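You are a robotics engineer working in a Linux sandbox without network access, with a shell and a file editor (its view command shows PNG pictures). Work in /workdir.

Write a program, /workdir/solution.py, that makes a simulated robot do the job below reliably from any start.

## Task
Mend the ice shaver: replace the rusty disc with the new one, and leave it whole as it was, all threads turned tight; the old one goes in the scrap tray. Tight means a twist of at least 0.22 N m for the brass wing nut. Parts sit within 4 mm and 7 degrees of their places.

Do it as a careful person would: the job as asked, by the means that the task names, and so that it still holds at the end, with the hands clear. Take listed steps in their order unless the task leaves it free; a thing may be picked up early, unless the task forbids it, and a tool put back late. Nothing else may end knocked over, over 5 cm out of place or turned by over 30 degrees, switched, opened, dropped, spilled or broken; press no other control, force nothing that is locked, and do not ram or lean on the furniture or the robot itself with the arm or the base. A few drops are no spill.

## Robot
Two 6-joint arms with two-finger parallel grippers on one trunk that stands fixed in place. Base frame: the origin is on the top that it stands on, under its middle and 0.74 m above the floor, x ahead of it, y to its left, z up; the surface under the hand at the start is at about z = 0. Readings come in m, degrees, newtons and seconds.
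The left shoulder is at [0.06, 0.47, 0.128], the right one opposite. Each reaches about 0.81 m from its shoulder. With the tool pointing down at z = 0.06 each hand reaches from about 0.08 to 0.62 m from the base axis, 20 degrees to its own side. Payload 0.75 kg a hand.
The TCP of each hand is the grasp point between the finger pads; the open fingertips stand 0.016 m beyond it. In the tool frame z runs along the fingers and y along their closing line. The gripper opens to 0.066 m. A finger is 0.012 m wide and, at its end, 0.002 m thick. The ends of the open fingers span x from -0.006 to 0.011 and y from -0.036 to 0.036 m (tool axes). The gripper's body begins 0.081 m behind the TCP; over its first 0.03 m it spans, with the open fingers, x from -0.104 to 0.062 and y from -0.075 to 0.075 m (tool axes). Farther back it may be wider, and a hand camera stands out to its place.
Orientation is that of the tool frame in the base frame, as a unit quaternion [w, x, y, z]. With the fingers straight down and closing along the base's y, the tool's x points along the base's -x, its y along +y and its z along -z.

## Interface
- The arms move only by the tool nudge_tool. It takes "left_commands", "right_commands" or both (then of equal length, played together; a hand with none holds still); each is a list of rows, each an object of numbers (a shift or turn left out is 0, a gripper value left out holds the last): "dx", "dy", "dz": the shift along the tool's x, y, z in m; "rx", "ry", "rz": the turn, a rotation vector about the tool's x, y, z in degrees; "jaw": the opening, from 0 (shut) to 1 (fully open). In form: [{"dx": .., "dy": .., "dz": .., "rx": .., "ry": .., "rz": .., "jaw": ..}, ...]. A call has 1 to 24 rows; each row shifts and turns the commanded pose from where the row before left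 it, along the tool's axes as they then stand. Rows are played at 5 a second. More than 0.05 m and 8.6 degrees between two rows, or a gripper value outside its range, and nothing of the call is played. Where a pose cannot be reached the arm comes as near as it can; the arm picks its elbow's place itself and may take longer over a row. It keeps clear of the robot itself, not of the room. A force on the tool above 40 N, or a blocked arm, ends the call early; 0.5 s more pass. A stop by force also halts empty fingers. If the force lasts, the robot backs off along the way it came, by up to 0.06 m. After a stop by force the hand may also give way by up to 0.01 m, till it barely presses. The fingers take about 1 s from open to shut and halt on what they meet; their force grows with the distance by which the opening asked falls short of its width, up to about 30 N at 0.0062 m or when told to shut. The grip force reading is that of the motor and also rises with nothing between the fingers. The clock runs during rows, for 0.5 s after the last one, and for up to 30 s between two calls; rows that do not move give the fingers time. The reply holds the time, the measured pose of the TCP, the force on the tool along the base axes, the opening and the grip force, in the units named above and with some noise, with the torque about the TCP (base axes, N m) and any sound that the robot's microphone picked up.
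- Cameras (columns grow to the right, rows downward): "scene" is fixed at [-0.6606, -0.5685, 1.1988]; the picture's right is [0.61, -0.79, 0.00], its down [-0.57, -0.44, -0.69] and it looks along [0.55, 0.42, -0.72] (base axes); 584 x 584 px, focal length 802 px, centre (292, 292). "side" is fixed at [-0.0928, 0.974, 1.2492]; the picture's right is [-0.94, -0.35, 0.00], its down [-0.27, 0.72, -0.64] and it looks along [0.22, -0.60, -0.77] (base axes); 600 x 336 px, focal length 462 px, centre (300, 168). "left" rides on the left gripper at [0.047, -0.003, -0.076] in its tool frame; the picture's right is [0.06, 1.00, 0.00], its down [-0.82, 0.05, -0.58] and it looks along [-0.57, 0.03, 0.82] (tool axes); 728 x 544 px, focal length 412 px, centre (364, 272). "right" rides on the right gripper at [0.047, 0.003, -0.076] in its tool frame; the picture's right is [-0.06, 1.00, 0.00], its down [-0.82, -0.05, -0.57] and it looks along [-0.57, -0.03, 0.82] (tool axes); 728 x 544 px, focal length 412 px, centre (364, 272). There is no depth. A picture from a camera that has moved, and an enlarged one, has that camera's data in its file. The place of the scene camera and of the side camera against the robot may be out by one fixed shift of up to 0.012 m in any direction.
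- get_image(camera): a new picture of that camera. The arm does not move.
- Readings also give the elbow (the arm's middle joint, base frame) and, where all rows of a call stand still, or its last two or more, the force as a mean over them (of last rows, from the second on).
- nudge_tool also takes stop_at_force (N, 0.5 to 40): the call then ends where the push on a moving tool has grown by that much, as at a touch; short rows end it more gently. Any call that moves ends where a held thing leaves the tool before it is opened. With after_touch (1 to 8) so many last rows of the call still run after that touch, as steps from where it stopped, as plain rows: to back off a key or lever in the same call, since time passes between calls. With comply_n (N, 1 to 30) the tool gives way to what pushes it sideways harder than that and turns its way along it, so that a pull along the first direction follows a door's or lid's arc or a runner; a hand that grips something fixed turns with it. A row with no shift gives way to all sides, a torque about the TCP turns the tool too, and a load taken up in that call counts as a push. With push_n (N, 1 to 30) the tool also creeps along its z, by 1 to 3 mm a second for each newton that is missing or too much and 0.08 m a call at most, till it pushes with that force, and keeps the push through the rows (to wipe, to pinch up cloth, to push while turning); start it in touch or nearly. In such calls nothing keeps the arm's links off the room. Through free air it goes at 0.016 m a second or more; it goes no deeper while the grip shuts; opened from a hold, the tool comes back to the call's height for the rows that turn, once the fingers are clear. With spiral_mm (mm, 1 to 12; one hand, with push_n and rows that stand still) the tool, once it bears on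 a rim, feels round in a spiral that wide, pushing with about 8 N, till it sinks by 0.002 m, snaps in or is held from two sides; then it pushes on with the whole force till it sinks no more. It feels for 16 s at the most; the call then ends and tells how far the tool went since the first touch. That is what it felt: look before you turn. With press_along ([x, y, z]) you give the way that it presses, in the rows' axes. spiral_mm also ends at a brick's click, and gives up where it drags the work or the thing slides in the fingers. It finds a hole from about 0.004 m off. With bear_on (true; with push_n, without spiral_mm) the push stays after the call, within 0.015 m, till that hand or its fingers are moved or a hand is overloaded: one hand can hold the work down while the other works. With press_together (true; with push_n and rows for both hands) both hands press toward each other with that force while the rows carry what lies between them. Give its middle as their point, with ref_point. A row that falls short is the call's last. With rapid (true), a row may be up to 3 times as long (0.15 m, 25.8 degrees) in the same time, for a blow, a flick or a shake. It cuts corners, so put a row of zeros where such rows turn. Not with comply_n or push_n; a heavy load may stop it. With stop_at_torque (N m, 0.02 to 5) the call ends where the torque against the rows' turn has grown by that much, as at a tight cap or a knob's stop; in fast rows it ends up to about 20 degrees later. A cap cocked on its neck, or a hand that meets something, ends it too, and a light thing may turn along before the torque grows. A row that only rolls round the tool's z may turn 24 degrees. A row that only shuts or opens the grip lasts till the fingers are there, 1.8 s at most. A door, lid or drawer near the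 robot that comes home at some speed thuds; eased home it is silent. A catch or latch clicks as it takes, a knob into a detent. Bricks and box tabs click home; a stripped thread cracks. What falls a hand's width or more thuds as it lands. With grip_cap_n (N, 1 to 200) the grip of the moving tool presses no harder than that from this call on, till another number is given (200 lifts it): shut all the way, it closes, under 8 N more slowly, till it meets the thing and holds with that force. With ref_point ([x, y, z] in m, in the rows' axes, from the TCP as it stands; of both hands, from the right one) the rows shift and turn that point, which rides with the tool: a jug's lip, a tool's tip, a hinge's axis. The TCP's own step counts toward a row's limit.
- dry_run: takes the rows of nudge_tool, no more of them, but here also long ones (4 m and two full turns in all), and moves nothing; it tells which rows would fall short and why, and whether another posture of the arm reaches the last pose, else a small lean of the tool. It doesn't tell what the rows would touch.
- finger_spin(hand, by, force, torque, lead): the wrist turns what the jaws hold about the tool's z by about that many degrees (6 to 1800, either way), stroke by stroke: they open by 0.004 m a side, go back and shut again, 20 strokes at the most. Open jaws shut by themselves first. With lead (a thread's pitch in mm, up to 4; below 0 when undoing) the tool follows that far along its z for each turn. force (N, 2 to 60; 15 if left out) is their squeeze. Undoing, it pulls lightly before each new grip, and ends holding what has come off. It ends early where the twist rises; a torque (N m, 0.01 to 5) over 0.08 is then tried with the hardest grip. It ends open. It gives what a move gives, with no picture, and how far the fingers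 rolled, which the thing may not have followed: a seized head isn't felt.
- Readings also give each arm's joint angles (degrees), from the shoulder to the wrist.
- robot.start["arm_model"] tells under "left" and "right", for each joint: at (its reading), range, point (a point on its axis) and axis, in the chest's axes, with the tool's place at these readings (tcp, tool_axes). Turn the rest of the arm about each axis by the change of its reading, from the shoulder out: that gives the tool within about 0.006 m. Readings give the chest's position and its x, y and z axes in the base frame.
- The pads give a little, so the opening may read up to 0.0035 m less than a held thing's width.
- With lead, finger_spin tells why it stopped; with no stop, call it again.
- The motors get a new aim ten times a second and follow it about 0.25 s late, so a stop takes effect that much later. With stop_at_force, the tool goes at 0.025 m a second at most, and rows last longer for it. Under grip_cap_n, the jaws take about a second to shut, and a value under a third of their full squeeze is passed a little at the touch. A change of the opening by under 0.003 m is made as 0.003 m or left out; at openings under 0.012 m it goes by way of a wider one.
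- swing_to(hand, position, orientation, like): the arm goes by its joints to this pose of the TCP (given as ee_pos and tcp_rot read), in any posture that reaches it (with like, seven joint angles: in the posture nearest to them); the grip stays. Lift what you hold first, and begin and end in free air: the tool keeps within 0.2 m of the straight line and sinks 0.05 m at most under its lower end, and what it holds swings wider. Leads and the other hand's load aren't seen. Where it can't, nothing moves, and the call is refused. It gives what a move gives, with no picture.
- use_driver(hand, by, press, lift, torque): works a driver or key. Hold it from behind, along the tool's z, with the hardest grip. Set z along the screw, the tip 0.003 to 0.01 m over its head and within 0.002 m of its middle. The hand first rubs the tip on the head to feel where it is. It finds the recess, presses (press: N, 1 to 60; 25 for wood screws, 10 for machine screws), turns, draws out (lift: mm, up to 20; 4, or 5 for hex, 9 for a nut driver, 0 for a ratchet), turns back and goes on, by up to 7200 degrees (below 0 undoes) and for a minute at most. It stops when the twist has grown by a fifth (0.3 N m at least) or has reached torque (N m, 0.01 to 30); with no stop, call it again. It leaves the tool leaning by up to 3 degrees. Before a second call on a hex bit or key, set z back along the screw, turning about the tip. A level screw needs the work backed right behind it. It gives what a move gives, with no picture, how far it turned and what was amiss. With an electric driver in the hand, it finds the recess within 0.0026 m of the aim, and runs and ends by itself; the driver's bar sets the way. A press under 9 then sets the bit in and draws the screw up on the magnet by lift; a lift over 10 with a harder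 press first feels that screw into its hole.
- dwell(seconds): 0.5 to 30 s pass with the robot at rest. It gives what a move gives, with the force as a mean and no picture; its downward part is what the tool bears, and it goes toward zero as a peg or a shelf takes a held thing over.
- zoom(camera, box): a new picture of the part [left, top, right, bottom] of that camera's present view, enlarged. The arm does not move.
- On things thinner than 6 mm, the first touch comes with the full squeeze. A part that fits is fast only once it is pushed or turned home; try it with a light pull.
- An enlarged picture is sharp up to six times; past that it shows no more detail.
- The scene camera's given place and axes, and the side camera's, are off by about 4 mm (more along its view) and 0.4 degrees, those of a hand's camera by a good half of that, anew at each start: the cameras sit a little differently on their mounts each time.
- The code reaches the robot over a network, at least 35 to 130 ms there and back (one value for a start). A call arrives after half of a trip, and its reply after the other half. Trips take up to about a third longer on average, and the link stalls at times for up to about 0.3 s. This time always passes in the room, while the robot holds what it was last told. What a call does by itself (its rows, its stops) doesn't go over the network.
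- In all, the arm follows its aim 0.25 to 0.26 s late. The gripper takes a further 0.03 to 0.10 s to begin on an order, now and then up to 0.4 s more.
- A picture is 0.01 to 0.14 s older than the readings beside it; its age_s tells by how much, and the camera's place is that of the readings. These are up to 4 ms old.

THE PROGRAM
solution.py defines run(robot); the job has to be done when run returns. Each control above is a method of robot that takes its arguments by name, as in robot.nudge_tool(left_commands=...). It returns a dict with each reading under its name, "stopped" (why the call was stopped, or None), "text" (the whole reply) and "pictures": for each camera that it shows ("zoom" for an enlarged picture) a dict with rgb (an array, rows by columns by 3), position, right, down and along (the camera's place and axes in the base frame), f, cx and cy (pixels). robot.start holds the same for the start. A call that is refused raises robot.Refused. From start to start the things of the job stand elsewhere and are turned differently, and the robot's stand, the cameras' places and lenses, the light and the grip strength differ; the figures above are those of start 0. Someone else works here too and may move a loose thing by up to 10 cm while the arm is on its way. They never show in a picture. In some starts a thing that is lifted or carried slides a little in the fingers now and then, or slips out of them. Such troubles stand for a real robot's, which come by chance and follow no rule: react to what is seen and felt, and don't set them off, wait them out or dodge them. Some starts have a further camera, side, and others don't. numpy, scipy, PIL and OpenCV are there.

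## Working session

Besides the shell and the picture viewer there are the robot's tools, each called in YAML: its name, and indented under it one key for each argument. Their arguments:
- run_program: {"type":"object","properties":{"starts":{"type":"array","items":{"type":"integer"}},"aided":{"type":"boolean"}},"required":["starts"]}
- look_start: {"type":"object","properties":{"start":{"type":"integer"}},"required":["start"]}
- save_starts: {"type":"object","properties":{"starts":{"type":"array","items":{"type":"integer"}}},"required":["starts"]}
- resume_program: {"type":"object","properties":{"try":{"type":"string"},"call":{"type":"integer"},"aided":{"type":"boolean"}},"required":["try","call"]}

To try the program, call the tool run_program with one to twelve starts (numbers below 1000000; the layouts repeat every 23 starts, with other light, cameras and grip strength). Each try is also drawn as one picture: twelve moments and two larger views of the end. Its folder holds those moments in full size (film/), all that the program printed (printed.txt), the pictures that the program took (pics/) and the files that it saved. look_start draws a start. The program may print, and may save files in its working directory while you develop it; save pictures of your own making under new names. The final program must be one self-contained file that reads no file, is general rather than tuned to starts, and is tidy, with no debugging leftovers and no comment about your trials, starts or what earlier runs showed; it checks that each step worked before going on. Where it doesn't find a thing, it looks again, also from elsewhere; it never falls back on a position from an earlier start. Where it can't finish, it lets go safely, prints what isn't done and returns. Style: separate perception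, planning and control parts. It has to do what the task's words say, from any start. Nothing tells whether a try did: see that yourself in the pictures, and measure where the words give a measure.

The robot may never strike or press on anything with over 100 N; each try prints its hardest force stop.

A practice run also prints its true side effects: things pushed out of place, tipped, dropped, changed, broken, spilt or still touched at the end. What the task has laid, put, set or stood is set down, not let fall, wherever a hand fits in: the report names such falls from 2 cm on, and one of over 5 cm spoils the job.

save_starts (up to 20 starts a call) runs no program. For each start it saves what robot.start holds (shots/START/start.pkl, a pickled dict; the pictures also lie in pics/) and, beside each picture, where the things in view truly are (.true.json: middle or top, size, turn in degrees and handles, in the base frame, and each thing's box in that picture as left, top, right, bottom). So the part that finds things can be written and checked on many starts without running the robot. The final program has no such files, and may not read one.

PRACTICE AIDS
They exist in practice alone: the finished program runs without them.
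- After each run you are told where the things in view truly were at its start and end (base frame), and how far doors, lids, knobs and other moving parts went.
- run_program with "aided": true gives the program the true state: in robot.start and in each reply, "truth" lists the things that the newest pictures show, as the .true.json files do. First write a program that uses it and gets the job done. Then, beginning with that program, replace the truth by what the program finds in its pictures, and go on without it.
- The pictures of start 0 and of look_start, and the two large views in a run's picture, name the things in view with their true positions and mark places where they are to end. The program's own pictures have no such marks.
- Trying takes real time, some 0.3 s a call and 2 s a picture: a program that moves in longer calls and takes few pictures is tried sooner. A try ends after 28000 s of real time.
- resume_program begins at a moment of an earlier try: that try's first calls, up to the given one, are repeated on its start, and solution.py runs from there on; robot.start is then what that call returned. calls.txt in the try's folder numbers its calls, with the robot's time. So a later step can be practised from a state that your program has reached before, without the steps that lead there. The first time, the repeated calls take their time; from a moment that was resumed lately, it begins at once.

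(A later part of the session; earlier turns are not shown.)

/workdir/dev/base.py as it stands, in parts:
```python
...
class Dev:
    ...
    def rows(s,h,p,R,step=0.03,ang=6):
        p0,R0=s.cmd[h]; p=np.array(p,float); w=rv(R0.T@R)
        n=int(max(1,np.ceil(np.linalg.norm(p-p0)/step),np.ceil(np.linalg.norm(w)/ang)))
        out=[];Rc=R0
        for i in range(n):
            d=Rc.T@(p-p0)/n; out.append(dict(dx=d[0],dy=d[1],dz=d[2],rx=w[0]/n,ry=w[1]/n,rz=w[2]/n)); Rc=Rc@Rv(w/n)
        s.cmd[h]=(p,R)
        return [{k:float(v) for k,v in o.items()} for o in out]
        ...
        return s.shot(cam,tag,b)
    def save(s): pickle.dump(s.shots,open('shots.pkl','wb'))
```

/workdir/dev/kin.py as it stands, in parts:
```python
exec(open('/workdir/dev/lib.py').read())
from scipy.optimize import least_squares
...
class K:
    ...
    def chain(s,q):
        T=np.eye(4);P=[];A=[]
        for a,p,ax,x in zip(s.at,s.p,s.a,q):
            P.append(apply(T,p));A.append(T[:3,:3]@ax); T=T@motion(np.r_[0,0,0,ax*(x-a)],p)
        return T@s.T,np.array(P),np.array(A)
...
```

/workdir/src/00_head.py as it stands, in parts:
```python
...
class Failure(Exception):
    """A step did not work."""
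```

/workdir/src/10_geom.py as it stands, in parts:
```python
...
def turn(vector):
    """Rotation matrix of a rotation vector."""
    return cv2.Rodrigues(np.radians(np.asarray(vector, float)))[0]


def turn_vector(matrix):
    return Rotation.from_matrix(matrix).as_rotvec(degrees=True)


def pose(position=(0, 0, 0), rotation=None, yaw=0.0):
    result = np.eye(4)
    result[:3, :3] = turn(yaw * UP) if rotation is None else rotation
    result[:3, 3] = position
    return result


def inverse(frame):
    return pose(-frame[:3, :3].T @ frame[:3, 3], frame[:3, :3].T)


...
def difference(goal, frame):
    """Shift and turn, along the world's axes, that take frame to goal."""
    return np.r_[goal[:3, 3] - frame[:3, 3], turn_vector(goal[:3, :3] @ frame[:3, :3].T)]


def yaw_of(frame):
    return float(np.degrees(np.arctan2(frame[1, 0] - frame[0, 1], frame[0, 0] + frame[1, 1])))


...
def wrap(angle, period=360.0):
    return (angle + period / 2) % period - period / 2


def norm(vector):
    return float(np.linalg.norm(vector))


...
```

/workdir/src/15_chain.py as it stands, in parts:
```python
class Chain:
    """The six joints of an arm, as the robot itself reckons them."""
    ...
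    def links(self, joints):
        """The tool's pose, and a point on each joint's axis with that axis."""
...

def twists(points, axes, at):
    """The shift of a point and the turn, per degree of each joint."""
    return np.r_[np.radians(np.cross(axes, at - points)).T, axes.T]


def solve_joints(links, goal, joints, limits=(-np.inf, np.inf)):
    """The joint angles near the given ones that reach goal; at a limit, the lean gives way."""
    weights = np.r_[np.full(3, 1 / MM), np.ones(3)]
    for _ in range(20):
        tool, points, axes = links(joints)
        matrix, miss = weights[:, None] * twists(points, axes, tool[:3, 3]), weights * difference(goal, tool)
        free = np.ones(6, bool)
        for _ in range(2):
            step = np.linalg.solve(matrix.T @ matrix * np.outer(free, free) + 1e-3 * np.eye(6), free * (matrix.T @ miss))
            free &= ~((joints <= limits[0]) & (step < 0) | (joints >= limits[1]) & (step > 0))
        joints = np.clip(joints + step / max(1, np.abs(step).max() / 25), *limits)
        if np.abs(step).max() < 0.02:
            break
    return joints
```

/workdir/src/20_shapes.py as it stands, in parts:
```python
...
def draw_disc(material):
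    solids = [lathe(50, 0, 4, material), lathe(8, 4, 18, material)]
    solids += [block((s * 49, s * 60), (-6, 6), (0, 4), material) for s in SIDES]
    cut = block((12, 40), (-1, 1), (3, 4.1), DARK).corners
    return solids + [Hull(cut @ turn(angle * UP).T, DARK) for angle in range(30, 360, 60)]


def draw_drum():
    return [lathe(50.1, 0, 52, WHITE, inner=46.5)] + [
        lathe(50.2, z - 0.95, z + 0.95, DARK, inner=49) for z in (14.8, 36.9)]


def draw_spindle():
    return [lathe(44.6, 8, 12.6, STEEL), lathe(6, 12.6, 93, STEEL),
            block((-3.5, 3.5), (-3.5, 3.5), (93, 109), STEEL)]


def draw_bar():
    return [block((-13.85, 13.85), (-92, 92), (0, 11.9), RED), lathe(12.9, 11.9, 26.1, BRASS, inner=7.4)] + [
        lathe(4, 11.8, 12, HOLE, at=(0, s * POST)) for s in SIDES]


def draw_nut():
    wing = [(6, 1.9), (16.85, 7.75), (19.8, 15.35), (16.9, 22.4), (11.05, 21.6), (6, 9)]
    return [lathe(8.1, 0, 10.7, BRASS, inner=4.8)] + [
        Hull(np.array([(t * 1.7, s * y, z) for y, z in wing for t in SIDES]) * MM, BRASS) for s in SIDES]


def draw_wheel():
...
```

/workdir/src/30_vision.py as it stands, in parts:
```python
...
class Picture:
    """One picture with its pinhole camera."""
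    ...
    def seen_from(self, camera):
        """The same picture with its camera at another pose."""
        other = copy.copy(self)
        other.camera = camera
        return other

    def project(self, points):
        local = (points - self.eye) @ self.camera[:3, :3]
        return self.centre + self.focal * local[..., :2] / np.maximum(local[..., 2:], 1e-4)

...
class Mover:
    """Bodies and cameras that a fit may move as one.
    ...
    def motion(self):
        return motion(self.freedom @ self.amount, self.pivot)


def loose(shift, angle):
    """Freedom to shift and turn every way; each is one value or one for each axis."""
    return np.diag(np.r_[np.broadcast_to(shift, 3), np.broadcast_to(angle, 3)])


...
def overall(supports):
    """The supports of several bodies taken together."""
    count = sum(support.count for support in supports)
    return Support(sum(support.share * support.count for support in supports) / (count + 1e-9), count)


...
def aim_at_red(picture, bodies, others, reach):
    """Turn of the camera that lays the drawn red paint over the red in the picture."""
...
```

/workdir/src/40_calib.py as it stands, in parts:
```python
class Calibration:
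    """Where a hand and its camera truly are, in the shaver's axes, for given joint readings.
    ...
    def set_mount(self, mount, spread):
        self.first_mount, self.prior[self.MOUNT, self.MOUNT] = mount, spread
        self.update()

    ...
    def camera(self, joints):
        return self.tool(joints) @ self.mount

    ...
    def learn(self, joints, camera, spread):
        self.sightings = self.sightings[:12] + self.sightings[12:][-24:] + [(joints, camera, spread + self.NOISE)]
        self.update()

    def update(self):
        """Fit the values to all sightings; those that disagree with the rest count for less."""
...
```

run_program:
  starts: [3,4]

```text
start 3: the program ran to its end; ended at 284 s after 146 calls; force stops 0; side effects: none; picture: runs/009_start3/film.png
truly, at the start (base frame, m): new disc middle [0.18, 0.316, 0.009], turned -58.0 degrees; ice drum middle [0.13, 0.1, 0.112], turned -90.0 degrees; press spindle middle [0.13, 0.1, 0.146], turned -90.0 degrees; cross bar middle [0.13, 0.1, 0.163], turned -90.0 degrees; hand wheel middle [0.13, 0.099, 0.206], turned -90.0 degrees; brass wing nut middle [0.13, 0.178, 0.174], turned -90.0 degrees; brass wing nut middle [0.13, 0.022, 0.173], turned -90.0 degrees; rusty disc middle [0.13, 0.1, 0.091], turned -90.0 degrees; shave tray top [0.21, -0.27, 0.004], turned -90.0 degrees; shaver leaflet middle [0.496, 0.329, 0.133], turned -82.0 degrees; scrap tray middle [0.21, -0.27, 0.011], turned -90.0 degrees
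truly, at the end (base frame, m): new disc middle [0.18, 0.316, 0.009], turned -58.0 degrees; ice drum middle [0.13, 0.1, 0.112], turned -90.0 degrees; press spindle middle [0.13, 0.1, 0.146], turned -90.0 degrees; cross bar middle [0.13, 0.1, 0.163], turned -90.0 degrees; hand wheel middle [0.13, 0.099, 0.206], turned -90.0 degrees; brass wing nut middle [0.13, 0.178, 0.174], turned -90.0 degrees; brass wing nut middle [0.13, 0.022, 0.173], turned -90.0 degrees; rusty disc middle [0.13, 0.1, 0.091], turned -90.0 degrees; shave tray top [0.21, -0.27, 0.004], turned -90.0 degrees; shaver leaflet middle [0.496, 0.329, 0.133], turned -82.0 degrees; scrap tray middle [0.21, -0.27, 0.011], turned -90.0 degrees
1.3, -0.7]
    [ 0.79 -1.72 -0.27 -0.17 -0.20 -0.15] [ 0.07  0.20 -0.21 -0.08 -0.24 -0.07] [-0.9, 0.7, -0.9]
    [-0.01  1.76  0.13  0.11  0.20  0.12] [-0.18 -0.16  0.19  0.11  0.16 -0.07] [5.0, -6.9, 2.9]
    [-0.52 -0.23 -0.88  0.25 -0.10 -0.03] [ 0.19  0.10  0.03 -0.21  0.03  0.17] [1.6, -3.3, 0.0]
    [ 0.49 -0.45  0.03 -0.08  0.07 -0.12] [-0.08  0.10 -0.14  0.10  0.01 -0.20] [-0.6, 0.0, -1.1]
    [ 0.38 -0.93  0.13 -0.18 -0.07  0.15] [ 0.01  0.07 -0.11  0.03 -0.14  0.15] [-2.0, 3.8, -3.3]
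 first [ 0.61  0.55 -2.34  0.04 -0.07 -0.14] [-0.48 -0.22  0.79  0.71 -0.55 -0.31]
    [ 0.21 -0.86 -0.54 -0.14 -0.15  0.02] [ 0.06  0.03  0.06 -0.05 -0.29  0.08] [-0.1, 0.8, 0.0]
    [ 0.21  1.46  2.17  0.11 -0.03  0.09] [-0.09 -0.18 -0.17 -0.08  0.43  0.00] [2.9, -5.1, 1.8]
    [ 1.81 -0.65 -1.44 -0.29 -0.02 -0.13] [-0.24  0.13  0.09  0.14 -0.48 -0.37] [1.8, -1.9, -0.9]
    [-2.60  0.45 -0.05  0.21  0.22 -0.07] [ 0.24 -0.15  0.21  0.07  0.23  0.17] [0.6, 0.0, -2.0]
    [ 0.31 -0.16 -0.44  0.03 -0.12 -0.02] [ 0.03  0.04  0.04 -0.12 -0.11  0.02] [1.5, -1.6, 0.0]
    [ 0.81 -0.64  2.26 -0.14  0.05  0.13] [-0.11  0.11 -0.58  0.12  0.38  0.02] [4.0, -6.5, 1.4]
 first [ 0.89  0.45  0.84 -0.18 -0.06 -0.14] [-0.57 -1.65  0.54  0.79 -0.37 -0.50]
    [ 0.79 -1.14  1.05 -0.20  0.15  0.23] [-0.13  0.20 -0.45  0.23  0.17  0.08] [1.1, -0.5, -0.2]
    [ 1.09  0.06 -0.86  0.14 -0.12 -0.28] [-0.05  0.14 -0.02 -0.18 -0.07 -0.32] [1.2, -2.3, 0.4]
    [-1.41  1.14 -0.06  0.24  0.15  0.26] [ 0.09 -0.14  0.20  0.00  0.22  0.35] [0.9, -1.7, -1.1]
    [-0.30 -0.14 -0.66  0.07 -0.04  0.21] [ 0.08  0.02  0.09 -0.06 -0.08  0.30] [4.7, -6.3, 2.5]
    [ 0.58 -1.05  1.94 -0.34 -0.10 -0.51] [-0.04 -0.02 -0.35  0.09  0.02 -0.55] [1.5, -2.8, -1.2]
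    [-0.42  0.86 -0.25  0.03  0.02  0.08] [-0.01 -0.16  0.25  0.00 -0.06  0.07] [0.8, -1.1, -2.1]
 first [-0.02  1.45 -2.04  0.21 -0.06  0.10] [-0.48 -0.24  0.54  0.67 -0.32 -0.63]
    [-0.71 -0.26 -0.64  0.08 -0.05  0.38] [ 0.15  0.01  0.11 -0.08 -0.08  0.54] [4.2, -5.4, 2.8]
    [-0.12  0.84 -1.34 -0.02  0.23 -0.24] [-0.15 -0.05  0.33  0.21 -0.17 -0.42] [1.5, -1.9, -0.7]
    [ 0.89  0.54  0.78 -0.01 -0.23 -0.13] [-0.05 -0.10 -0.02 -0.19 -0.01 -0.17] [2.4, -3.5, 0.8]
    [-0.12  0.04 -0.84  0.17 -0.14  0.16] [ 0.12  0.04  0.11 -0.21 -0.08  0.30] [1.0, -2.9, 1.0]
    [ 0.10 -0.27  1.58 -0.18  0.16  0.06] [-0.11 -0.02 -0.27  0.23  0.22 -0.07] [5.1, -7.5, 2.1]
    [-1.41 -0.36 -0.72  0.04  0.14 -0.12] [ 0.16  0.00  0.14  0.09 -0.03  0.02] [0.0, 0.3, -1.4]

start 4: the program ran to its end; ended at 296 s after 146 calls; force stops 0; side effects: none; picture: runs/009_start4/film.png
truly, at the start (base frame, m): new disc middle [0.244, 0.453, 0.009], turned -126.0 degrees; ice drum middle [0.13, 0.1, 0.112], turned -90.0 degrees; press spindle middle [0.13, 0.1, 0.146], turned -90.0 degrees; cross bar middle [0.13, 0.1, 0.163], turned -90.0 degrees; hand wheel middle [0.13, 0.099, 0.206], turned -90.0 degrees; brass wing nut middle [0.13, 0.178, 0.174], turned -90.0 degrees; brass wing nut middle [0.13, 0.022, 0.173], turned -90.0 degrees; shave tray top [0.21, -0.27, 0.004], turned -90.0 degrees; shaver leaflet middle [0.497, 0.367, 0.133], turned -93.0 degrees; scrap tray middle [0.21, -0.27, 0.011], turned -90.0 degrees
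truly, at the end (base frame, m): new disc middle [0.244, 0.453, 0.009], turned -126.0 degrees; ice drum middle [0.13, 0.1, 0.112], turned -90.0 degrees; press spindle middle [0.13, 0.1, 0.146], turned -90.0 degrees; cross bar middle [0.13, 0.1, 0.163], turned -90.0 degrees; hand wheel middle [0.13, 0.099, 0.206], turned -90.0 degrees; brass wing nut middle [0.13, 0.178, 0.174], turned -90.0 degrees; brass wing nut middle [0.13, 0.022, 0.173], turned -90.0 degrees; shave tray top [0.21, -0.27, 0.004], turned -90.0 degrees; shaver leaflet middle [0.497, 0.367, 0.133], turned -93.0 degrees; scrap tray middle [0.21, -0.27, 0.011], turned -90.0 degrees
-1.0, -0.5]
    [ 0.48 -0.84  2.13 -0.17 -0.33  0.26] [ 0.10 -0.05 -0.34 -0.19  0.07  0.37] [1.6, -5.0, 0.5]
    [ 0.28  0.27 -3.26  0.18  0.41 -0.15] [-0.18  0.27  0.26  0.26 -0.17 -0.34] [2.9, -2.8, 2.0]
    [-1.02 -0.84  3.23 -0.28 -0.22  0.26] [ 0.20 -0.24 -0.29 -0.04  0.18  0.47] [0.8, -2.1, -0.6]
    [ 1.09  0.64 -0.87  0.11  0.08 -0.20] [-0.18  0.10  0.03  0.01  0.00 -0.39] [0.8, -0.8, 0.1]
    [-0.32 -0.45  0.83 -0.12 -0.07  0.18] [ 0.07 -0.06 -0.08  0.00 -0.00  0.25] [3.3, -3.6, 0.8]
 first [ 0.41 -0.56  0.06  0.04  0.06  0.25] [-0.37  0.28  0.03  0.40 -0.04 -0.17]
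    [ 0.31 -1.16  0.15 -0.14  0.03 -0.09] [ 0.00  0.15 -0.24  0.10 -0.02 -0.09] [1.7, -1.4, 0.4]
    [ 0.59  0.94 -3.04  0.34 -0.17  0.18] [ 0.02  0.06  0.49 -0.32 -0.36  0.20] [-1.5, 2.6, -0.8]
    [-0.69 -0.36  3.56 -0.35  0.05 -0.16] [-0.00 -0.23 -0.36  0.23  0.32 -0.17] [2.3, -3.8, 1.5]
    [ 0.61  0.84 -2.82  0.28  0.04  0.00] [-0.08  0.12  0.37 -0.12 -0.23 -0.08] [-1.9, 2.5, -1.2]
    [-0.89 -0.36  1.97 -0.24  0.00  0.08] [ 0.07 -0.19 -0.12  0.13  0.11  0.14] [2.7, -4.4, 2.3]
    [-0.01 -0.25  0.17  0.01 -0.01  0.23] [ 0.02  0.04 -0.09 -0.01  0.05  0.25] [3.5, -6.2, 2.5]
 first [-0.11 -1.24  0.85 -0.29 -0.29  0.14] [ 0.18 -1.26  0.36  0.29 -0.61  0.32]
    [ 0.39 -1.45  0.35  0.08 -0.10  0.07] [ 0.13  0.29 -0.44 -0.12  0.17  0.21] [-0.9, 2.4, -2.9]
    [-0.82  1.43 -0.15 -0.04  0.23  0.00] [-0.12 -0.26  0.37  0.21 -0.02 -0.12] [3.7, -5.6, 2.7]
    [ 0.68 -1.36  0.54 -0.16 -0.09 -0.07] [ 0.01  0.17 -0.32  0.01 -0.03 -0.05] [4.1, -6.0, 2.6]
    [-0.63  1.26 -1.96  0.22  0.13 -0.00] [-0.01 -0.08  0.48 -0.01 -0.14 -0.02] [1.0, -0.9, -0.4]
    [ 0.97 -0.35 -0.37  0.16 -0.25  0.00] [ 0.06  0.16 -0.14 -0.30 -0.02  0.08] [1.1, -1.4, 0.5]
    [-0.81 -0.66  2.24 -0.28  0.03  0.01] [ 0.06 -0.15 -0.24  0.18  0.16  0.07] [3.3, -5.3, 1.3]
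 first [ 0.88 -0.47  1.37 -0.45 -0.09 -0.00] [-0.43  0.14  0.30  0.66 -0.60 -0.47]
    [-0.82 -0.08  1.36 -0.26  0.21 -0.13] [-0.05 -0.17 -0.04  0.31  0.10 -0.21] [-1.2, 2.3, -2.5]
    [ 0.49 -0.17  0.28  0.02  0.01  0.22] [-0.05  0.08 -0.16  0.00  0.10  0.16] [-1.1, 2.2, -1.3]
    [ 0.78 -0.07 -0.03  0.08 -0.09 -0.21] [-0.03  0.11 -0.13 -0.12  0.05 -0.23] [3.0, -6.2, 2.7]
    [-1.21  0.53  1.36 -0.10  0.05  0.09] [ 0.06 -0.27  0.09  0.10  0.12  0.14] [-1.6, 2.2, -2.6]
    [ 1.09  0.62 -1.12  0.08 -0.10  0.01] [-0.12  0.04  0.16 -0.13 -0.19 -0.09] [3.2, -5.5, 1.0]
    [-0.41 -1.47  0.97 -0.25  0.04  0.03] [ 0.08  0.05 -0.26  0.17  0.02  0.09] [1.8, -2.5, 0.0]
```

```bash
cd /workdir && head -88 runs/009_start4/printed.txt | cut -c1-150
```

```text
A
 first [-0.56 -1.10  6.32 -1.05 -0.19 -0.21] [-0.22 -0.06  0.05  0.54 -0.26 -0.48]
    [-0.06  0.00 -1.59  0.23  0.25  0.01] [-0.04  0.24 -0.02  0.09  0.11 -0.04] [1.5, -1.1, -4.3]
    [ 1.54 -0.00  0.31 -0.14 -0.44  0.17] [-0.04 -0.08  0.05 -0.30 -0.32  0.16] [-3.7, 6.0, -3.2]
    [-0.17  0.41  0.21  0.01  0.10  0.01] [-0.05 -0.05  0.03  0.08  0.08 -0.04] [3.6, -6.9, 0.5]
    [-1.07 -0.00 -0.08 -0.07  0.30  0.00] [-0.02 -0.04  0.07  0.29  0.07 -0.04] [2.4, -4.2, -3.1]
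    [-0.16 -0.30 -0.19 -0.15  0.02 -0.01] [-0.01 -0.04  0.09  0.10 -0.16 -0.02] [3.9, -7.7, -0.7]
    [ 1.43  0.69 -0.39  0.19 -0.38  0.02] [-0.02  0.01  0.06 -0.42 -0.11  0.04] [4.8, -7.4, 1.0]
 first [-0.77  1.46  0.06  0.13  0.19  0.02] [-0.07 -1.41  0.49  0.58 -0.32 -0.11]
    [ 0.72 -0.23  0.05 -0.07 -0.15  0.10] [-0.03  0.02 -0.03 -0.09 -0.12  0.08] [6.2, -10.0, 1.7]
    [-0.47  0.86 -0.24  0.32  0.08  0.02] [ 0.04  0.02  0.01 -0.10  0.27  0.06] [3.0, -8.6, 2.1]
    [ 0.53 -1.63 -0.34 -0.36 -0.20  0.02] [ 0.05  0.05 -0.00  0.02 -0.46  0.06] [-1.0, 1.8, -4.6]
    [ 0.04 -0.23 -0.24  0.04 -0.11  0.00] [ 0.07  0.03  0.00 -0.12 -0.06  0.08] [-1.9, 4.9, 1.1]
    [-1.37  0.96 -0.33  0.34  0.38 -0.07] [ 0.02  0.04  0.01  0.15  0.44 -0.05] [2.1, -2.0, 1.3]
    [ 0.33  0.16 -0.34  0.09 -0.07 -0.11] [ 0.00  0.04  0.02 -0.11 -0.01 -0.11] [2.5, -3.2, -0.9]
 first [ 0.24  0.19  0.17 -0.13 -0.21 -0.09] [-0.25 -0.20  0.67  0.33 -0.48 -0.35]
    [-0.26 -0.62  0.87 -0.11  0.05  0.19] [ 0.03  0.02 -0.19  0.10  0.10  0.21] [7.2, -10.6, 2.4]
    [ 0.14 -0.72  0.28 -0.12 -0.05 -0.22] [ 0.03  0.04 -0.11  0.02 -0.06 -0.19] [-2.0, 2.6, -5.9]
    [ 0.24  0.39 -0.83  0.11 -0.04  0.07] [-0.01  0.02  0.14 -0.10 -0.08  0.07] [-4.4, 7.8, -2.3]
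    [-0.36  0.29  1.96  0.17  0.11  0.11] [ 0.02  0.03 -0.42  0.00  0.60  0.13] [4.2, -6.9, 3.4]
    [ 0.24 -0.61 -0.13 -0.10 -0.08 -0.04] [ 0.02  0.04 -0.03 -0.01 -0.14 -0.02] [0.1, 2.2, -4.8]
    [-0.66  0.18 -0.83  0.11  0.20 -0.26] [ 0.01  0.05  0.10  0.11  0.06 -0.25] [2.1, -1.9, 3.2]
 first [ 0.40  0.31 -2.75  0.19 -0.13 -0.25] [-0.13  0.04  0.46  0.45 -0.48 -0.34]
    [-0.90 -0.39  0.25 -0.14  0.23  0.07] [ 0.00 -0.03 -0.01  0.27  0.05  0.05] [0.0, 0.4, 4.0]
    [ 1.10  0.01  0.75 -0.22 -0.01  0.11] [-0.19 -0.02 -0.11  0.11 -0.05 -0.09] [1.5, -2.6, -1.9]
    [ 1.00  1.22 -0.75  0.07  0.07  0.12] [-0.23 -0.01  0.16  0.02 -0.05 -0.11] [-2.3, 2.8, -3.5]
    [-0.30 -0.49  1.45  0.15 -0.25  0.08] [ 0.22  0.01 -0.30 -0.29  0.27  0.33] [4.7, -7.2, 1.9]
    [-0.20 -1.07  0.54 -0.09 -0.29 -0.41] [ 0.21 -0.01 -0.09 -0.20 -0.13 -0.19] [-0.8, 2.4, -5.1]
    [ 0.00  1.20 -0.54  0.17  0.21  0.21] [-0.14 -0.01  0.12  0.08  0.15  0.06] [0.4, 0.9, -2.8]
 first [ 0.55  1.17 -2.41  0.21  0.43  0.39] [-0.39  0.13  0.36  0.62 -0.38 -0.24]
    [-0.45  0.07  0.19  0.20 -0.12 -0.39] [ 0.15  0.01 -0.05 -0.21  0.14 -0.23] [-0.9, 1.0, 2.3]
    [ 0.04 -0.42  0.68 -0.46  0.17  0.13] [-0.16 -0.14  0.06  0.39 -0.22 -0.04] [-2.5, 4.0, -4.5]
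    [ 0.05  0.48  0.39 -0.03 -0.01  0.24] [-0.04 -0.10  0.06  0.00  0.01  0.20] [5.9, -10.1, 2.9]
    [-0.35 -0.44  0.40  0.15 -0.04  0.03] [ 0.13  0.11 -0.22 -0.11  0.22  0.16] [6.3, -10.6, 3.1]
    [ 0.44 -0.13 -1.20  0.18  0.01 -0.51] [-0.00  0.19 -0.03 -0.09  0.00 -0.51] [-4.5, 7.6, -4.5]
    [ 0.03  0.28  0.38  0.05 -0.11  0.30] [ 0.03 -0.06  0.00 -0.12  0.04  0.34] [-3.7, 5.4, -1.8]
 first [-0.09  0.67  1.22 -0.04 -0.02  0.15] [-0.36 -1.16  0.15  0.61 -0.09 -0.15]
    [-0.78 -0.24 -0.07  0.13  0.05 -0.01] [ 0.13  0.05 -0.06 -0.03  0.14  0.12] [4.6, -6.8, -0.8]
    [ 1.21 -0.45 -0.36 -0.26 -0.06  0.03] [-0.16  0.03  0.03  0.08 -0.31 -0.13] [-3.9, 7.9, -4.8]
    [-0.28  0.76 -0.17  0.21  0.14  0.01] [-0.02  0.02  0.01  0.00  0.23 -0.01] [2.8, -5.6, 2.4]
    [ 0.91 -0.65 -0.28 -0.23 -0.16  0.03] [-0.06  0.01  0.04 -0.02 -0.33 -0.03] [-1.9, 1.8, -2.6]
    [-1.70 -0.13 -0.38  0.22  0.12  0.04] [ 0.23  0.02  0.04 -0.01  0.18  0.27] [0.2, -3.0, 1.4]
    [ 0.92 -0.13  0.93 -0.08 -0.07 -0.00] [-0.10  0.04 -0.22 -0.02  0.09 -0.10] [3.5, -5.2, 1.1]
C
 first [ 0.30  0.36 -0.84 -0.11 -0.09  0.01] [-0.29  0.06  0.53  0.29 -0.52 -0.38]
    [-0.32  0.66  1.47 -0.15 -0.09  0.14] [-0.01 -0.28  0.10  0.00  0.01  0.12] [0.9, -3.1, -1.4]
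    [-0.01 -2.25 -0.23 -0.09  0.19 -0.09] [ 0.06  0.39 -0.47  0.21  0.11 -0.05] [-1.1, 1.6, -0.7]
    [ 0.59  1.36 -1.44  0.04  0.05 -0.08] [-0.18 -0.10  0.41  0.02 -0.25 -0.26] [3.5, -5.7, 1.7]
    [-0.80  0.05  0.86  0.08 -0.06  0.10] [ 0.14 -0.07 -0.07 -0.10  0.18  0.26] [-0.8, 1.6, -2.7]
    [ 1.19  0.46  1.16 -0.04 -0.27  0.11] [-0.08 -0.09 -0.10 -0.21  0.02  0.05] [3.9, -6.4, 0.8]
    [-0.49 -0.65 -1.32  0.10  0.18 -0.14] [ 0.06  0.20 -0.02  0.10 -0.00 -0.10] [4.7, -8.5, 3.4]
 first [ 0.58 -0.89 -0.86  0.10 -0.06  0.09] [ 0.10  0.26 -0.08  0.46 -0.14 -0.07]
    [-0.51  0.30 -1.35  0.04  0.16  0.03] [-0.02 -0.01  0.26  0.12 -0.14 -0.00] [3.5, -6.9, 2.3]
    [ 0.18 -1.40  0.45 -0.20  0.00  0.10] [ 0.03  0.13 -0.26  0.11 -0.05  0.12] [2.8, -4.4, -0.8]
    [ 0.28  0.61 -0.97  0.28  0.05 -0.08] [-0.03  0.12  0.03 -0.10  0.12 -0.10] [-3.1, 4.6, -4.0]
    [-0.02  0.41  1.04  0.03  0.10 -0.00] [-0.06 -0.03 -0.16  0.07  0.27 -0.07] [3.4, -5.7, 1.6]
    [ 1.58 -0.40  0.45 -0.14 -0.32  0.04] [-0.06  0.03 -0.12 -0.21 -0.19 -0.01] [-0.2, -1.4, -1.5]
    [-1.73 -0.88 -1.26  0.09  0.17 -0.10] [ 0.23  0.10  0.11  0.09 -0.04  0.13] [3.8, -7.3, 2.5]
 first [-0.10 -0.11 -0.97  0.11  0.08  0.07] [-0.08  0.35 -0.11  0.57 -0.12 -0.19]
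    [-1.69 -0.43 -1.27 -0.00  0.24 -0.09] [ 0.13 -0.01  0.26  0.21 -0.12  0.04] [0.9, -0.5, -1.4]
    [ 1.10  0.27  0.95 -0.01 -0.27 -0.23] [-0.04 -0.04 -0.13 -0.22  0.02 -0.27] [4.1, -4.9, 0.8]
    [-0.20 -0.42  0.33 -0.03 -0.03  0.09] [ 0.06  0.02 -0.09 -0.01  0.03  0.15] [-0.3, -1.2, -2.0]
    [-1.09 -0.12 -2.16  0.16  0.32  0.10] [ 0.05  0.12  0.25  0.19 -0.07  0.15] [-0.9, 1.9, -0.6]
    [ 1.00  0.08  1.44 -0.40 -0.23 -0.11] [-0.13 -0.23  0.04  0.01 -0.26 -0.24] [-0.7, 0.0, -2.1]
    [ 0.00  0.36  1.44  0.23  0.12 -0.10] [-0.02  0.11 -0.42 -0.02  0.57 -0.11] [1.5, -2.4, -1.8]
 first [-0.69  0.22 -0.79  0.06  0.07 -0.02] [-0.34 -1.13  0.37  0.44 -0.57 -0.42]
    [-0.28  0.21  0.02  0.14 -0.03  0.02] [ 0.07  0.01 -0.01 -0.11  0.11  0.09] [1.4, -3.1, 0.3]
    [-1.69  0.02 -1.99  0.29  0.30 -0.07] [ 0.16  0.11  0.24  0.09  0.06  0.08] [2.0, -2.6, 0.7]
    [ 0.92  0.60  0.31 -0.20 -0.13 -0.12] [-0.16 -0.17  0.16 -0.00 -0.24 -0.27] [2.9, -4.2, 1.7]
    [ 0.11  0.81  1.91  0.04 -0.29  0.02] [ 0.05 -0.23 -0.06 -0.26  0.16  0.09] [2.2, -1.3, -1.3]
    [-0.88 -0.99  0.41 -0.14  0.18  0.08] [ 0.07  0.05 -0.15  0.23  0.08  0.13] [2.6, -4.2, -0.1]
    [ 1.21 -0.98  0.51 -0.09 -0.10 -0.15] [-0.05  0.20 -0.36 -0.03  0.04 -0.20] [2.3, -3.2, -0.8]
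 first [ 2.37 -1.23 -1.09  0.33  0.07 -0.00] [-0.34  0.56 -0.36  0.57  0.01 -0.46]
    [ 1.38 -0.13 -1.59  0.27  0.02 -0.02] [-0.10  0.35 -0.17 -0.12  0.06 -0.11] [2.2, -4.8, 1.5]
    [ 1.08  0.26  0.81 -0.15 -0.11 -0.10] [-0.14 -0.07 -0.06 -0.02 -0.05 -0.24] [-0.3, 1.6, -3.3]
    [-0.54 -0.52  0.70 -0.19  0.11  0.16] [ 0.01 -0.05 -0.07  0.20  0.01  0.16] [-1.6, 2.4, -3.2]
    [-1.43 -0.03 -0.69  0.24 -0.10 -0.01] [ 0.28 -0.03  0.18 -0.21  0.00  0.28] [0.3, -2.7, 0.3]
    [ 0.47  0.08 -0.19 -0.20  0.11  0.02] [-0.16 -0.03  0.08  0.20 -0.16 -0.16] [2.3, -3.0, -0.1]
    [ 0.27  0.28  0.91  0.00 -0.23  0.10] [ 0.04 -0.12 -0.02 -0.20  0.01  0.16] [3.2, -3.8, 1.2]
 first [-0.17 -0.89 -0.50  0.03  0.11  0.12] [ 0.10 -0.96  0.14  0.48 -0.41  0.17]
    [-0.38  0.70 -1.20  0.42  0.24  0.22] [ 0.00  0.19 -0.02 -0.02  0.31  0.22] [4.0, -5.2, 3.1]
    [ 0.25  0.38  0.82 -0.12 -0.08 -0.39] [-0.05 -0.15  0.04 -0.01 -0.04 -0.44] [4.6, -6.7, 3.6]
    [-0.26 -1.80  2.50 -0.22 -0.38  0.18] [ 0.27 -0.03 -0.43 -0.20  0.07  0.46] [3.5, -4.2, 0.7]
    [ 0.22 -0.09 -1.09 -0.11  0.18 -0.09] [-0.12  0.05  0.14  0.21 -0.19 -0.23] [1.0, -2.8, -2.4]
    [ 0.04  1.00 -1.59  0.29  0.08 -0.10] [-0.04  0.05  0.23 -0.09  0.00 -0.12] [-0.8, 0.3, -1.4]
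    [-0.47 -0.09  0.71  0.03 -0.14  0.20] [ 0.13 -0.08 -0.03 -0.14  0.06  0.34] [0.0, -1.1, 0.1]
D
 first [ 0.11  0.10  1.48 -0.35 -0.11  0.26] [ 0.04 -1.30  0.32  0.39 -0.46  0.08]
```

```bash
cd /workdir && python3 - <<'E'
import pickle,numpy as np
from scipy.spatial.transform import Rotation as R
for s in range(4):
    st=pickle.load(open(f'shots/{s}/start.pkl','rb'))
    for h in('left','right'):
        p=st['pictures'][h]; w,x,y,z=st[h+'_tcp_rot']; T=R.from_quat([x,y,z,w]).as_matrix()
        print(h,(T.T@(p['position']-np.array(st[h+'_ee_pos']))*1000).round(2),R.from_matrix(T.T@np.c_[p['right'],p['down'],p['along']]).as_rotvec(degrees=True).round(2),p['f'],p['cx'],p['cy'],p.get('age_s'),list(p))
E
```

```text
left [ 46.4   -3.88 -75.96] [-28.13 -26.4   83.74] 412.1 364.0 272.0 0.045 ['position', 'right', 'down', 'along', 'f', 'cx', 'cy', 'age_s', 'rgb']
right [ 45.8    3.44 -75.06] [-26.82 -28.47  90.28] 412.1 364.0 272.0 0.044 ['position', 'right', 'down', 'along', 'f', 'cx', 'cy', 'age_s', 'rgb']
left [ 47.86  -3.44 -76.15] [-27.95 -26.4   83.63] 412.1 364.0 272.0 0.031 ['position', 'right', 'down', 'along', 'f', 'cx', 'cy', 'age_s', 'rgb']
right [ 46.24   2.13 -75.05] [-26.79 -28.43  90.23] 412.1 364.0 272.0 0.042 ['position', 'right', 'down', 'along', 'f', 'cx', 'cy', 'age_s', 'rgb']
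left [ 46.22  -3.59 -76.07] [-27.94 -26.59  83.61] 412.1 364.0 272.0 0.031 ['position', 'right', 'down', 'along', 'f', 'cx', 'cy', 'age_s', 'rgb']
right [ 46.11   3.76 -74.94] [-26.78 -28.64  90.18] 412.1 364.0 272.0 0.05 ['position', 'right', 'down', 'along', 'f', 'cx', 'cy', 'age_s', 'rgb']
left [ 46.07  -3.29 -76.28] [-28.04 -26.53  83.63] 412.1 364.0 272.0 0.116 ['position', 'right', 'down', 'along', 'f', 'cx', 'cy', 'age_s', 'rgb']
right [ 46.7    3.75 -74.64] [-26.86 -28.59  90.21] 412.1 364.0 272.0 0.089 ['position', 'right', 'down', 'along', 'f', 'cx', 'cy', 'age_s', 'rgb']
```

```bash
cd /workdir && cat > src/60_arm.py <<'E'


# =============================================================================
# Control
# =============================================================================

OPENING = 0.066


class Arm:
    """Moves one hand to true poses, making up for the joints' sag and friction.

    A joint stays put until its command leaves a dead band.  The arm keeps track of
    the middle and the half width of each band, and commands to its edge to move.
    """

    def __init__(self, robot, side, stand, doubt):
        self.robot, self.side = robot, side
        self.chain = Chain(robot.start["arm_model"][side], np.array(robot.start["chest position"]))
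        self.read(robot.start)
        self.aim = self.joints
        mount = inverse(self.chain.tool(self.joints)) @ Picture(robot.start["pictures"][side]).camera
        self.calibration = Calibration(self.chain, mount, stand, doubt)
        self.middle, self.heading = np.zeros(6), np.zeros(6)
        self.band = np.array([0.16, 0.55, 0.36, 0.13, 0.2, 0.15])

    def read(self, reply):
        """Take in a reply; the pose that it gives sharpens its rounded joint angles."""
        w, x, y, z = reply[f"{self.side}_tcp_rot"]
        reading = pose(reply[f"{self.side}_ee_pos"], Rotation.from_quat([x, y, z, w]).as_matrix())
        joints = np.array(reply[f"{self.side}_joint angles"])[Chain.JOINTS]
        tool, points, axes = self.chain.links(joints)
        matrix = WEIGHTS[:, None] * twists(points, axes, tool[:3, 3])
        miss = WEIGHTS * difference(reading, tool)
        self.joints = joints + np.linalg.solve(matrix.T @ matrix + np.eye(6), matrix.T @ miss)
        self.width = reply[f"{self.side}_grip_width"]
        self.reply = reply

    @property
    def tool(self):
        return self.calibration.tool(self.joints)

    def joints_for(self, goal):
        """The joint angles for a pose, with the wrist's roll inside its range."""
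        limits = self.chain.limits + np.outer([-1, 1], [0, 0, 0, 0, 0, 360])
        joints = solve_joints(self.calibration.links, goal, self.joints, limits)
        joints[5] = wrap(joints[5])
        return solve_joints(self.calibration.links, goal, joints, self.chain.limits)

    def send(self, rows, **options):
        for first in range(0, len(rows), 24):
            self.read(self.robot.nudge_tool(**{f"{self.side}_commands": rows[first:first + 24]}, **options))
            if self.reply["stopped"]:
                raise Failure(self.reply["stopped"])

    def play(self, aims, **options):
        """Command a series of joint angles, five a second."""
        poses = [self.chain.tool(joints) for joints in [self.aim] + list(aims)]
        steps = [inverse(before) @ after for before, after in zip(poses, poses[1:])]
        self.aim = aims[-1]
        self.send([dict(zip(("dx", "dy", "dz", "rx", "ry", "rz"),
                            map(float, np.r_[step[:3, 3], turn_vector(step[:3, :3])]))) for step in steps], **options)

    def path_to(self, goal, step):
        """Joint angles along the straight line to a pose."""
        start, end = self.tool, self.joints_for(goal)
        change = end - self.joints
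        turning = max(abs(change[5] - change[0]), np.abs(change[:5]).max())
        count = int(max(norm(goal[:3, 3] - start[:3, 3]) / step, turning / 6.5)) + 1
        path = []
        for share in np.arange(1, count) / count:
            joints = self.joints + share * change
            place = pose(start[:3, 3] + share * (goal - start)[:3, 3], self.calibration.tool(joints)[:3, :3])
            path.append(solve_joints(self.calibration.links, place, joints, self.chain.limits))
        return path + [end]

    def move(self, goal, step=0.03, free=True):
        """Go straight to a pose; in free air, learn from where the joints come to rest."""
        before, path = self.joints, self.path_to(goal, step)
        steps = np.diff([before] + path, axis=0)
        headings = np.sign(steps) * (np.abs(steps) * len(path) > 0.05)
        aims = list(path + self.middle + headings * self.band)
        if len(path) > 1:
            aims.insert(0, before + self.middle + headings[0] * self.band)
        self.play(aims)
        if free:
            heading = headings[-1]
            lag = (path[-1] - self.joints) * (heading != 0)
            if np.abs(path[-1] - before).max() > 3:
                self.middle = self.middle + 0.85 * lag
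            else:
                reversed_ = heading * self.heading < 0
                self.band = np.maximum(0.05, self.band + 0.2 * reversed_ * heading * lag)
                self.middle = self.middle + np.where(reversed_, 0.35, 0.6) * lag
        self.heading = np.where(headings[-1] != 0, headings[-1], self.heading)

    def settle(self, goal, across=0.6 * MM, along=1.0 * MM, tries=10):
        """Correct the pose until it is within the given distances across and along the vertical."""
        for _ in range(tries):
            miss = difference(goal, self.tool)
            if norm(miss[:2]) < across and abs(miss[2]) < along and norm(miss[3:]) < 0.7:
                return True
            lean = miss[3:] * min(1, 0.25 / (norm(miss[3:]) + 1e-9))
            self.move(motion(np.r_[0, 0, 0, -lean], goal[:3, 3]) @ goal)
        return False

    def jaws(self, width):
        self.send([{"jaw": float(np.clip(width / OPENING, 0, 1))}])

    def picture(self, around=None, radius=None):
        """A picture of the hand's camera, enlarged on a ball round a point if one is given."""
        whole = Picture(self.robot.start["pictures"][self.side], self.calibration.camera(self.joints))
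        if around is None:
            return Picture(self.robot.get_image(camera=self.side)["pictures"][self.side], whole.camera)
        half = np.clip(whole.focal * radius / norm(around - whole.eye) / whole.size[1], 0.09, 0.5) * whole.size
        middle = np.clip(whole.project(around), half, whole.size - half)
        box = [float(value) for value in np.r_[middle - half, middle + half]]
        return Picture(self.robot.zoom(camera=self.side, box=box)["pictures"]["zoom"], whole.camera)
E
python3 - <<'E'
s=open('/workdir/src/15_chain.py').read()
s=s.replace('''    weights = np.r_[np.full(3, 1 / MM), np.ones(3)]
''','').replace("weights[:, None] * twists(points, axes, tool[:3, 3]), weights *","WEIGHTS[:, None] * twists(points, axes, tool[:3, 3]), WEIGHTS *")
s=s.replace('''def twists(''','''WEIGHTS = np.repeat([1 / MM, 1.0], 3)


def twists(''')
open('/workdir/src/15_chain.py','w').write(s)
E
cat > dev/base2.py <<'E'
exec(open('/workdir/dev/lib.py').read())
np.set_printoptions(precision=2,suppress=True,linewidth=190,floatmode='fixed',sign=' ')
def down(yaw,lean=0): return turn(yaw*UP)@turn([0,-lean,0])@np.diag([-1.,1,-1])
def truth(r,name): return [t for t in r.get('truth',[]) if t['name']==name]
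S6=np.repeat([1000,1],3)
SOL=dict(frame=FRAME,old=draw_disc(RUST),drum=draw_drum(),spindle=draw_spindle(),bar=draw_bar(),nutL=draw_nut(),nutR=draw_nut(),wheel=draw_wheel())
HOME=dict(frame=pose(),old=pose((0,0,.082)),drum=pose((0,0,.086)),spindle=pose((0,0,.092)),bar=pose((0,0,.150)),nutL=pose((0,.078,.1623)),nutR=pose((0,-.078,.1623)),wheel=pose((0,0,.185)))
def fingers(a,tool=None):
    tool=a.tool if tool is None else tool
    return {f'{a.side}{s}':Body(FINGERS[s],tool@pose((0,s*a.width/2,0))) for s in SIDES}
class W:
    def __init__(s,robot,state=None):
        s.robot=robot; s.n=0; s.shots=[]
        if state:
            d=pickle.load(open(state,'rb'))
            import types
            s.scene={k:Body(SOL[k],p) for k,p in d['scene'].items()}
            for h in 'LR':
                a=Arm.__new__(Arm); a.__dict__.update(d[h]); a.robot=s
                cal=d[h+'c']; a.chain=Chain.__new__(Chain); a.chain.__dict__.update(d[h+'k'])
                a.calibration=Calibration.__new__(Calibration); a.calibration.__dict__.update(cal); a.calibration.chain=a.chain
                setattr(s,h,a)
            s.start=d['start']; s.extra=d['extra']; s.n=d['n']
            return
        s.start=robot.start; s.extra={}
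        c=truth(robot.start,'cross bar')[0]['centre']
        stand=pose((-c[0]+0.005,-c[1]-0.004,0))
        s.L=Arm(s,'left',stand,0.02); s.R=Arm(s,'right',stand,0.02)
        s.scene={k:Body(SOL[k],HOME[k]) for k in SOL}
    def __getattr__(s,name):
        def f(**k):
            s.n+=1; r=getattr(s.robot,name)(**k); s.last=r
            return r
        return f
    def save(s,tag):
        d=dict(scene={k:b.pose for k,b in s.scene.items()},start=s.start,extra=s.extra,n=s.n)
        for h in 'LR':
            a=getattr(s,h); d[h]={k:v for k,v in a.__dict__.items() if k not in('robot','chain','calibration')}
            d[h+'k']=a.chain.__dict__; d[h+'c']={k:v for k,v in a.calibration.__dict__.items() if k!='chain'}
        pickle.dump(d,open(f'state_{tag}.pkl','wb')); print('SAVED',tag,'call',s.n)
    def keep(s,tag,a,p):
        s.shots.append(dict(tag=tag,side=a.side,rgb=p.rgb.astype(np.uint8),focal=p.focal,centre=p.centre,camera=p.camera,tool=s.L.tool,width=s.L.width,scene={k:b.pose for k,b in s.scene.items()},truth=s.last.get('truth')))
        pickle.dump(s.shots,open('shots.pkl','wb'))
        Image.fromarray(p.rgb.astype(np.uint8)).save(f'v{len(s.shots):02d}_{tag}.png')
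    def snap(s,tag,a,at=None,r=None):
        p=a.picture(None if at is None else np.array(at,float),r); s.keep(tag,a,p); return p
    def mount(s,a):
        pics=[];scene={};names=[]
        mv=None
        cal=a.calibration; mount=cal.first_mount; 
        for i,w in enumerate((0.066,0.03)):
            a.jaws(w); a.send([{}]); off=pose((i*1.,0,1))
            p=a.picture().seen_from(pose((0,0,1))@mount)
            sc=fingers(a,pose((0,0,1)))
            mv=Mover(p.eye,loose(2.2*MM,0.15) if mv is None else np.linalg.cholesky(mv.spread),pictures=[p])
            sup=fit([p],sc,list(sc),[mv],24 if i==0 else 5)
            mount=pose((0,0,-1))@mv.motion@p.camera
            print('mount',a.side,overall(sup.values()),mount[:3,3]*1000,np.sqrt(np.diag(mv.spread))*S6)
        cal.set_mount(mount,mv.spread+np.diag(np.repeat([0.2*MM,0.05],3)**2))
        a.jaws(0.066)
    def locate(s,a,coarse=False,p=None,names=None):
        p=p or a.picture(); pred=p.camera
        names=names or [k for k,b in s.scene.items() if norm(b.pose[:2,3])<0.09 and k!='wheel']
        sc={**s.scene,**fingers(a)}
        if coarse:
            m=aim_at_red(p,list(s.scene.values()),list(fingers(a).values()),150)
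            p=p.seen_from(m@p.camera); sc.update(fingers(a,m@a.tool))
            mv=Mover(p.eye,loose(0.015,3),pictures=[p],bodies=fingers(a))
            fit([p],sc,names,[mv],16); p=p.seen_from(mv.motion@p.camera); sc.update(fingers(a,mv.motion@m@a.tool))
        mv=Mover(p.eye,loose(0.005,1),pictures=[p],bodies=fingers(a))
        sup=overall(fit([p],sc,names,[mv],8).values()); cam=mv.motion@p.camera
        print('locate',a.side,'%.2f %d'%sup,difference(cam,pred)*S6,np.sqrt(np.diag(mv.spread))*S6)
        if sup.share>0.6: a.calibration.learn(a.joints,cam,mv.spread)
        return p.seen_from(cam)
    def go(s,a,p,yaw,lean=0,settle=False,**k):
        G=pose(p,down(yaw,lean)); a.move(G,**k)
        if settle: s.settle(a,G)
        return G
    def settle(s,a,G,**k):
        n=s.n; e=difference(G,a.tool)*S6; ok=a.settle(G,**k); print('settle',e,'->',difference(G,a.tool)*S6,s.n-n,ok)
    def say(s,tag,a=None):
        a=a or s.L; r=a.reply; T=a.tool
        print(tag,'t',r['time_s'],'tool',T[:3,3]*1000,'yaw %.1f'%yaw_of(T@np.diag([-1,1,-1,1])),'w',a.width,'F',r[a.side+'_force'],'M',r[a.side+'_wrist_torque'],r['stopped'])
    def tr(s,*names):
        for t in s.last.get('truth',[]):
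            if any(n in t['name'] for n in names): print('   truth',t['name'],t.get('centre'),t.get('size'),t['yaw'],t.get('tilt'),t.get('foot_top_z'))
    def calibrate(s):
        L,R=s.L,s.R
        s.go(L,(0.03,0.13,0.30),-80); s.mount(L); s.locate(L,True)
        for p,yaw,lean in(((0.10,0.06,0.28),-130,0),((-0.03,0.1,0.29),-40,0),((0.0,0.04,0.29),-90,0),((0.03,0.16,0.2),-100,10),((0.12,0.0,0.27),-180,0),((0.02,0.1,0.29),-90,0)):
            if p[2]<0.25: s.go(L,(p[0],p[1],0.28),yaw)
            s.go(L,p,yaw,lean); s.locate(L,len(L.calibration.sightings)<3)
            if p[2]<0.25: s.go(L,(p[0],p[1],0.28),yaw)
        print(L.calibration.values[:12],L.calibration.stand[:3,3]*1000,L.calibration.values[18:]*S6)
        s.go(L,(0.03,0.16,0.30),-80)
        R.calibration.first_stand=L.calibration.stand; R.calibration.prior[12,12]=R.calibration.prior[13,13]=0.003**2
        s.go(R,(0.16,-0.25,0.27),90); s.mount(R)
        for p,yaw,lean in(((0.10,-0.18,0.26),115,10),((0.0,-0.2,0.22),90,30),((0.17,-0.15,0.16),135,35),((0.15,-0.16,0.24),130,30)):
            s.go(R,p,yaw,lean); s.locate(R,len(R.calibration.sightings)<3)
        print(R.calibration.values[:12],R.calibration.stand[:3,3]*1000,R.calibration.values[18:]*S6)
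E
cat > solution.py <<'E'
exec(open('/workdir/dev/base2.py').read())
def run(robot):
    w=W(robot); w.calibrate(); w.save('cal')
    L,R=w.L,w.R
    w.go(L,(0.003*0,0.003,0.27),-90); L.jaws(0.045); w.locate(L)
    w.go(L,(0,0.003,0.228),-90,settle=True,step=0.01)
    w.snap('hover',L); w.snap('hoverR',R,(0,0,0.2),0.08)
    w.go(L,(0,0.003,0.2115),-90,settle=True,step=0.005)
    w.snap('down',L); w.snap('downR',R,(0,0,0.2),0.05)
    L.jaws(0); L.send([{}]); w.say('shut')
    w.snap('shut',L); w.snap('shutR',R,(0,0,0.2),0.05)
    w.go(L,(0,0.003,0.24),-90,step=0.004,free=False); w.say('lift')
    w.snap('lift',L); w.snap('liftR',R,(0,0,0.21),0.06); w.tr('wheel','spindle')
    w.go(L,(0,0.003,0.27),-90)
    w.go(L,(0.17,0.0,0.27),-90)
    w.snap('carryR',R,(0.17,0,0.25),0.07)
    w.go(L,(0.17,0.0,0.04),-90,settle=True)
    for z in (0.030,0.027,0.025,0.023):
        w.go(L,(0.17,0,z),-90,free=False); w.say('put')
    L.jaws(0.045); w.snap('put',L); w.tr('wheel')
    w.go(L,(0.17,0.0,0.10),-90); w.snap('put2',L); w.tr('wheel')
    w.go(L,(0.17,0.0,0.26),-90); w.scene['wheel']=Body(SOL['wheel'],pose((0.17,-0.003,0)))
    w.save('wheel')
E
```

```text
(no output)
```

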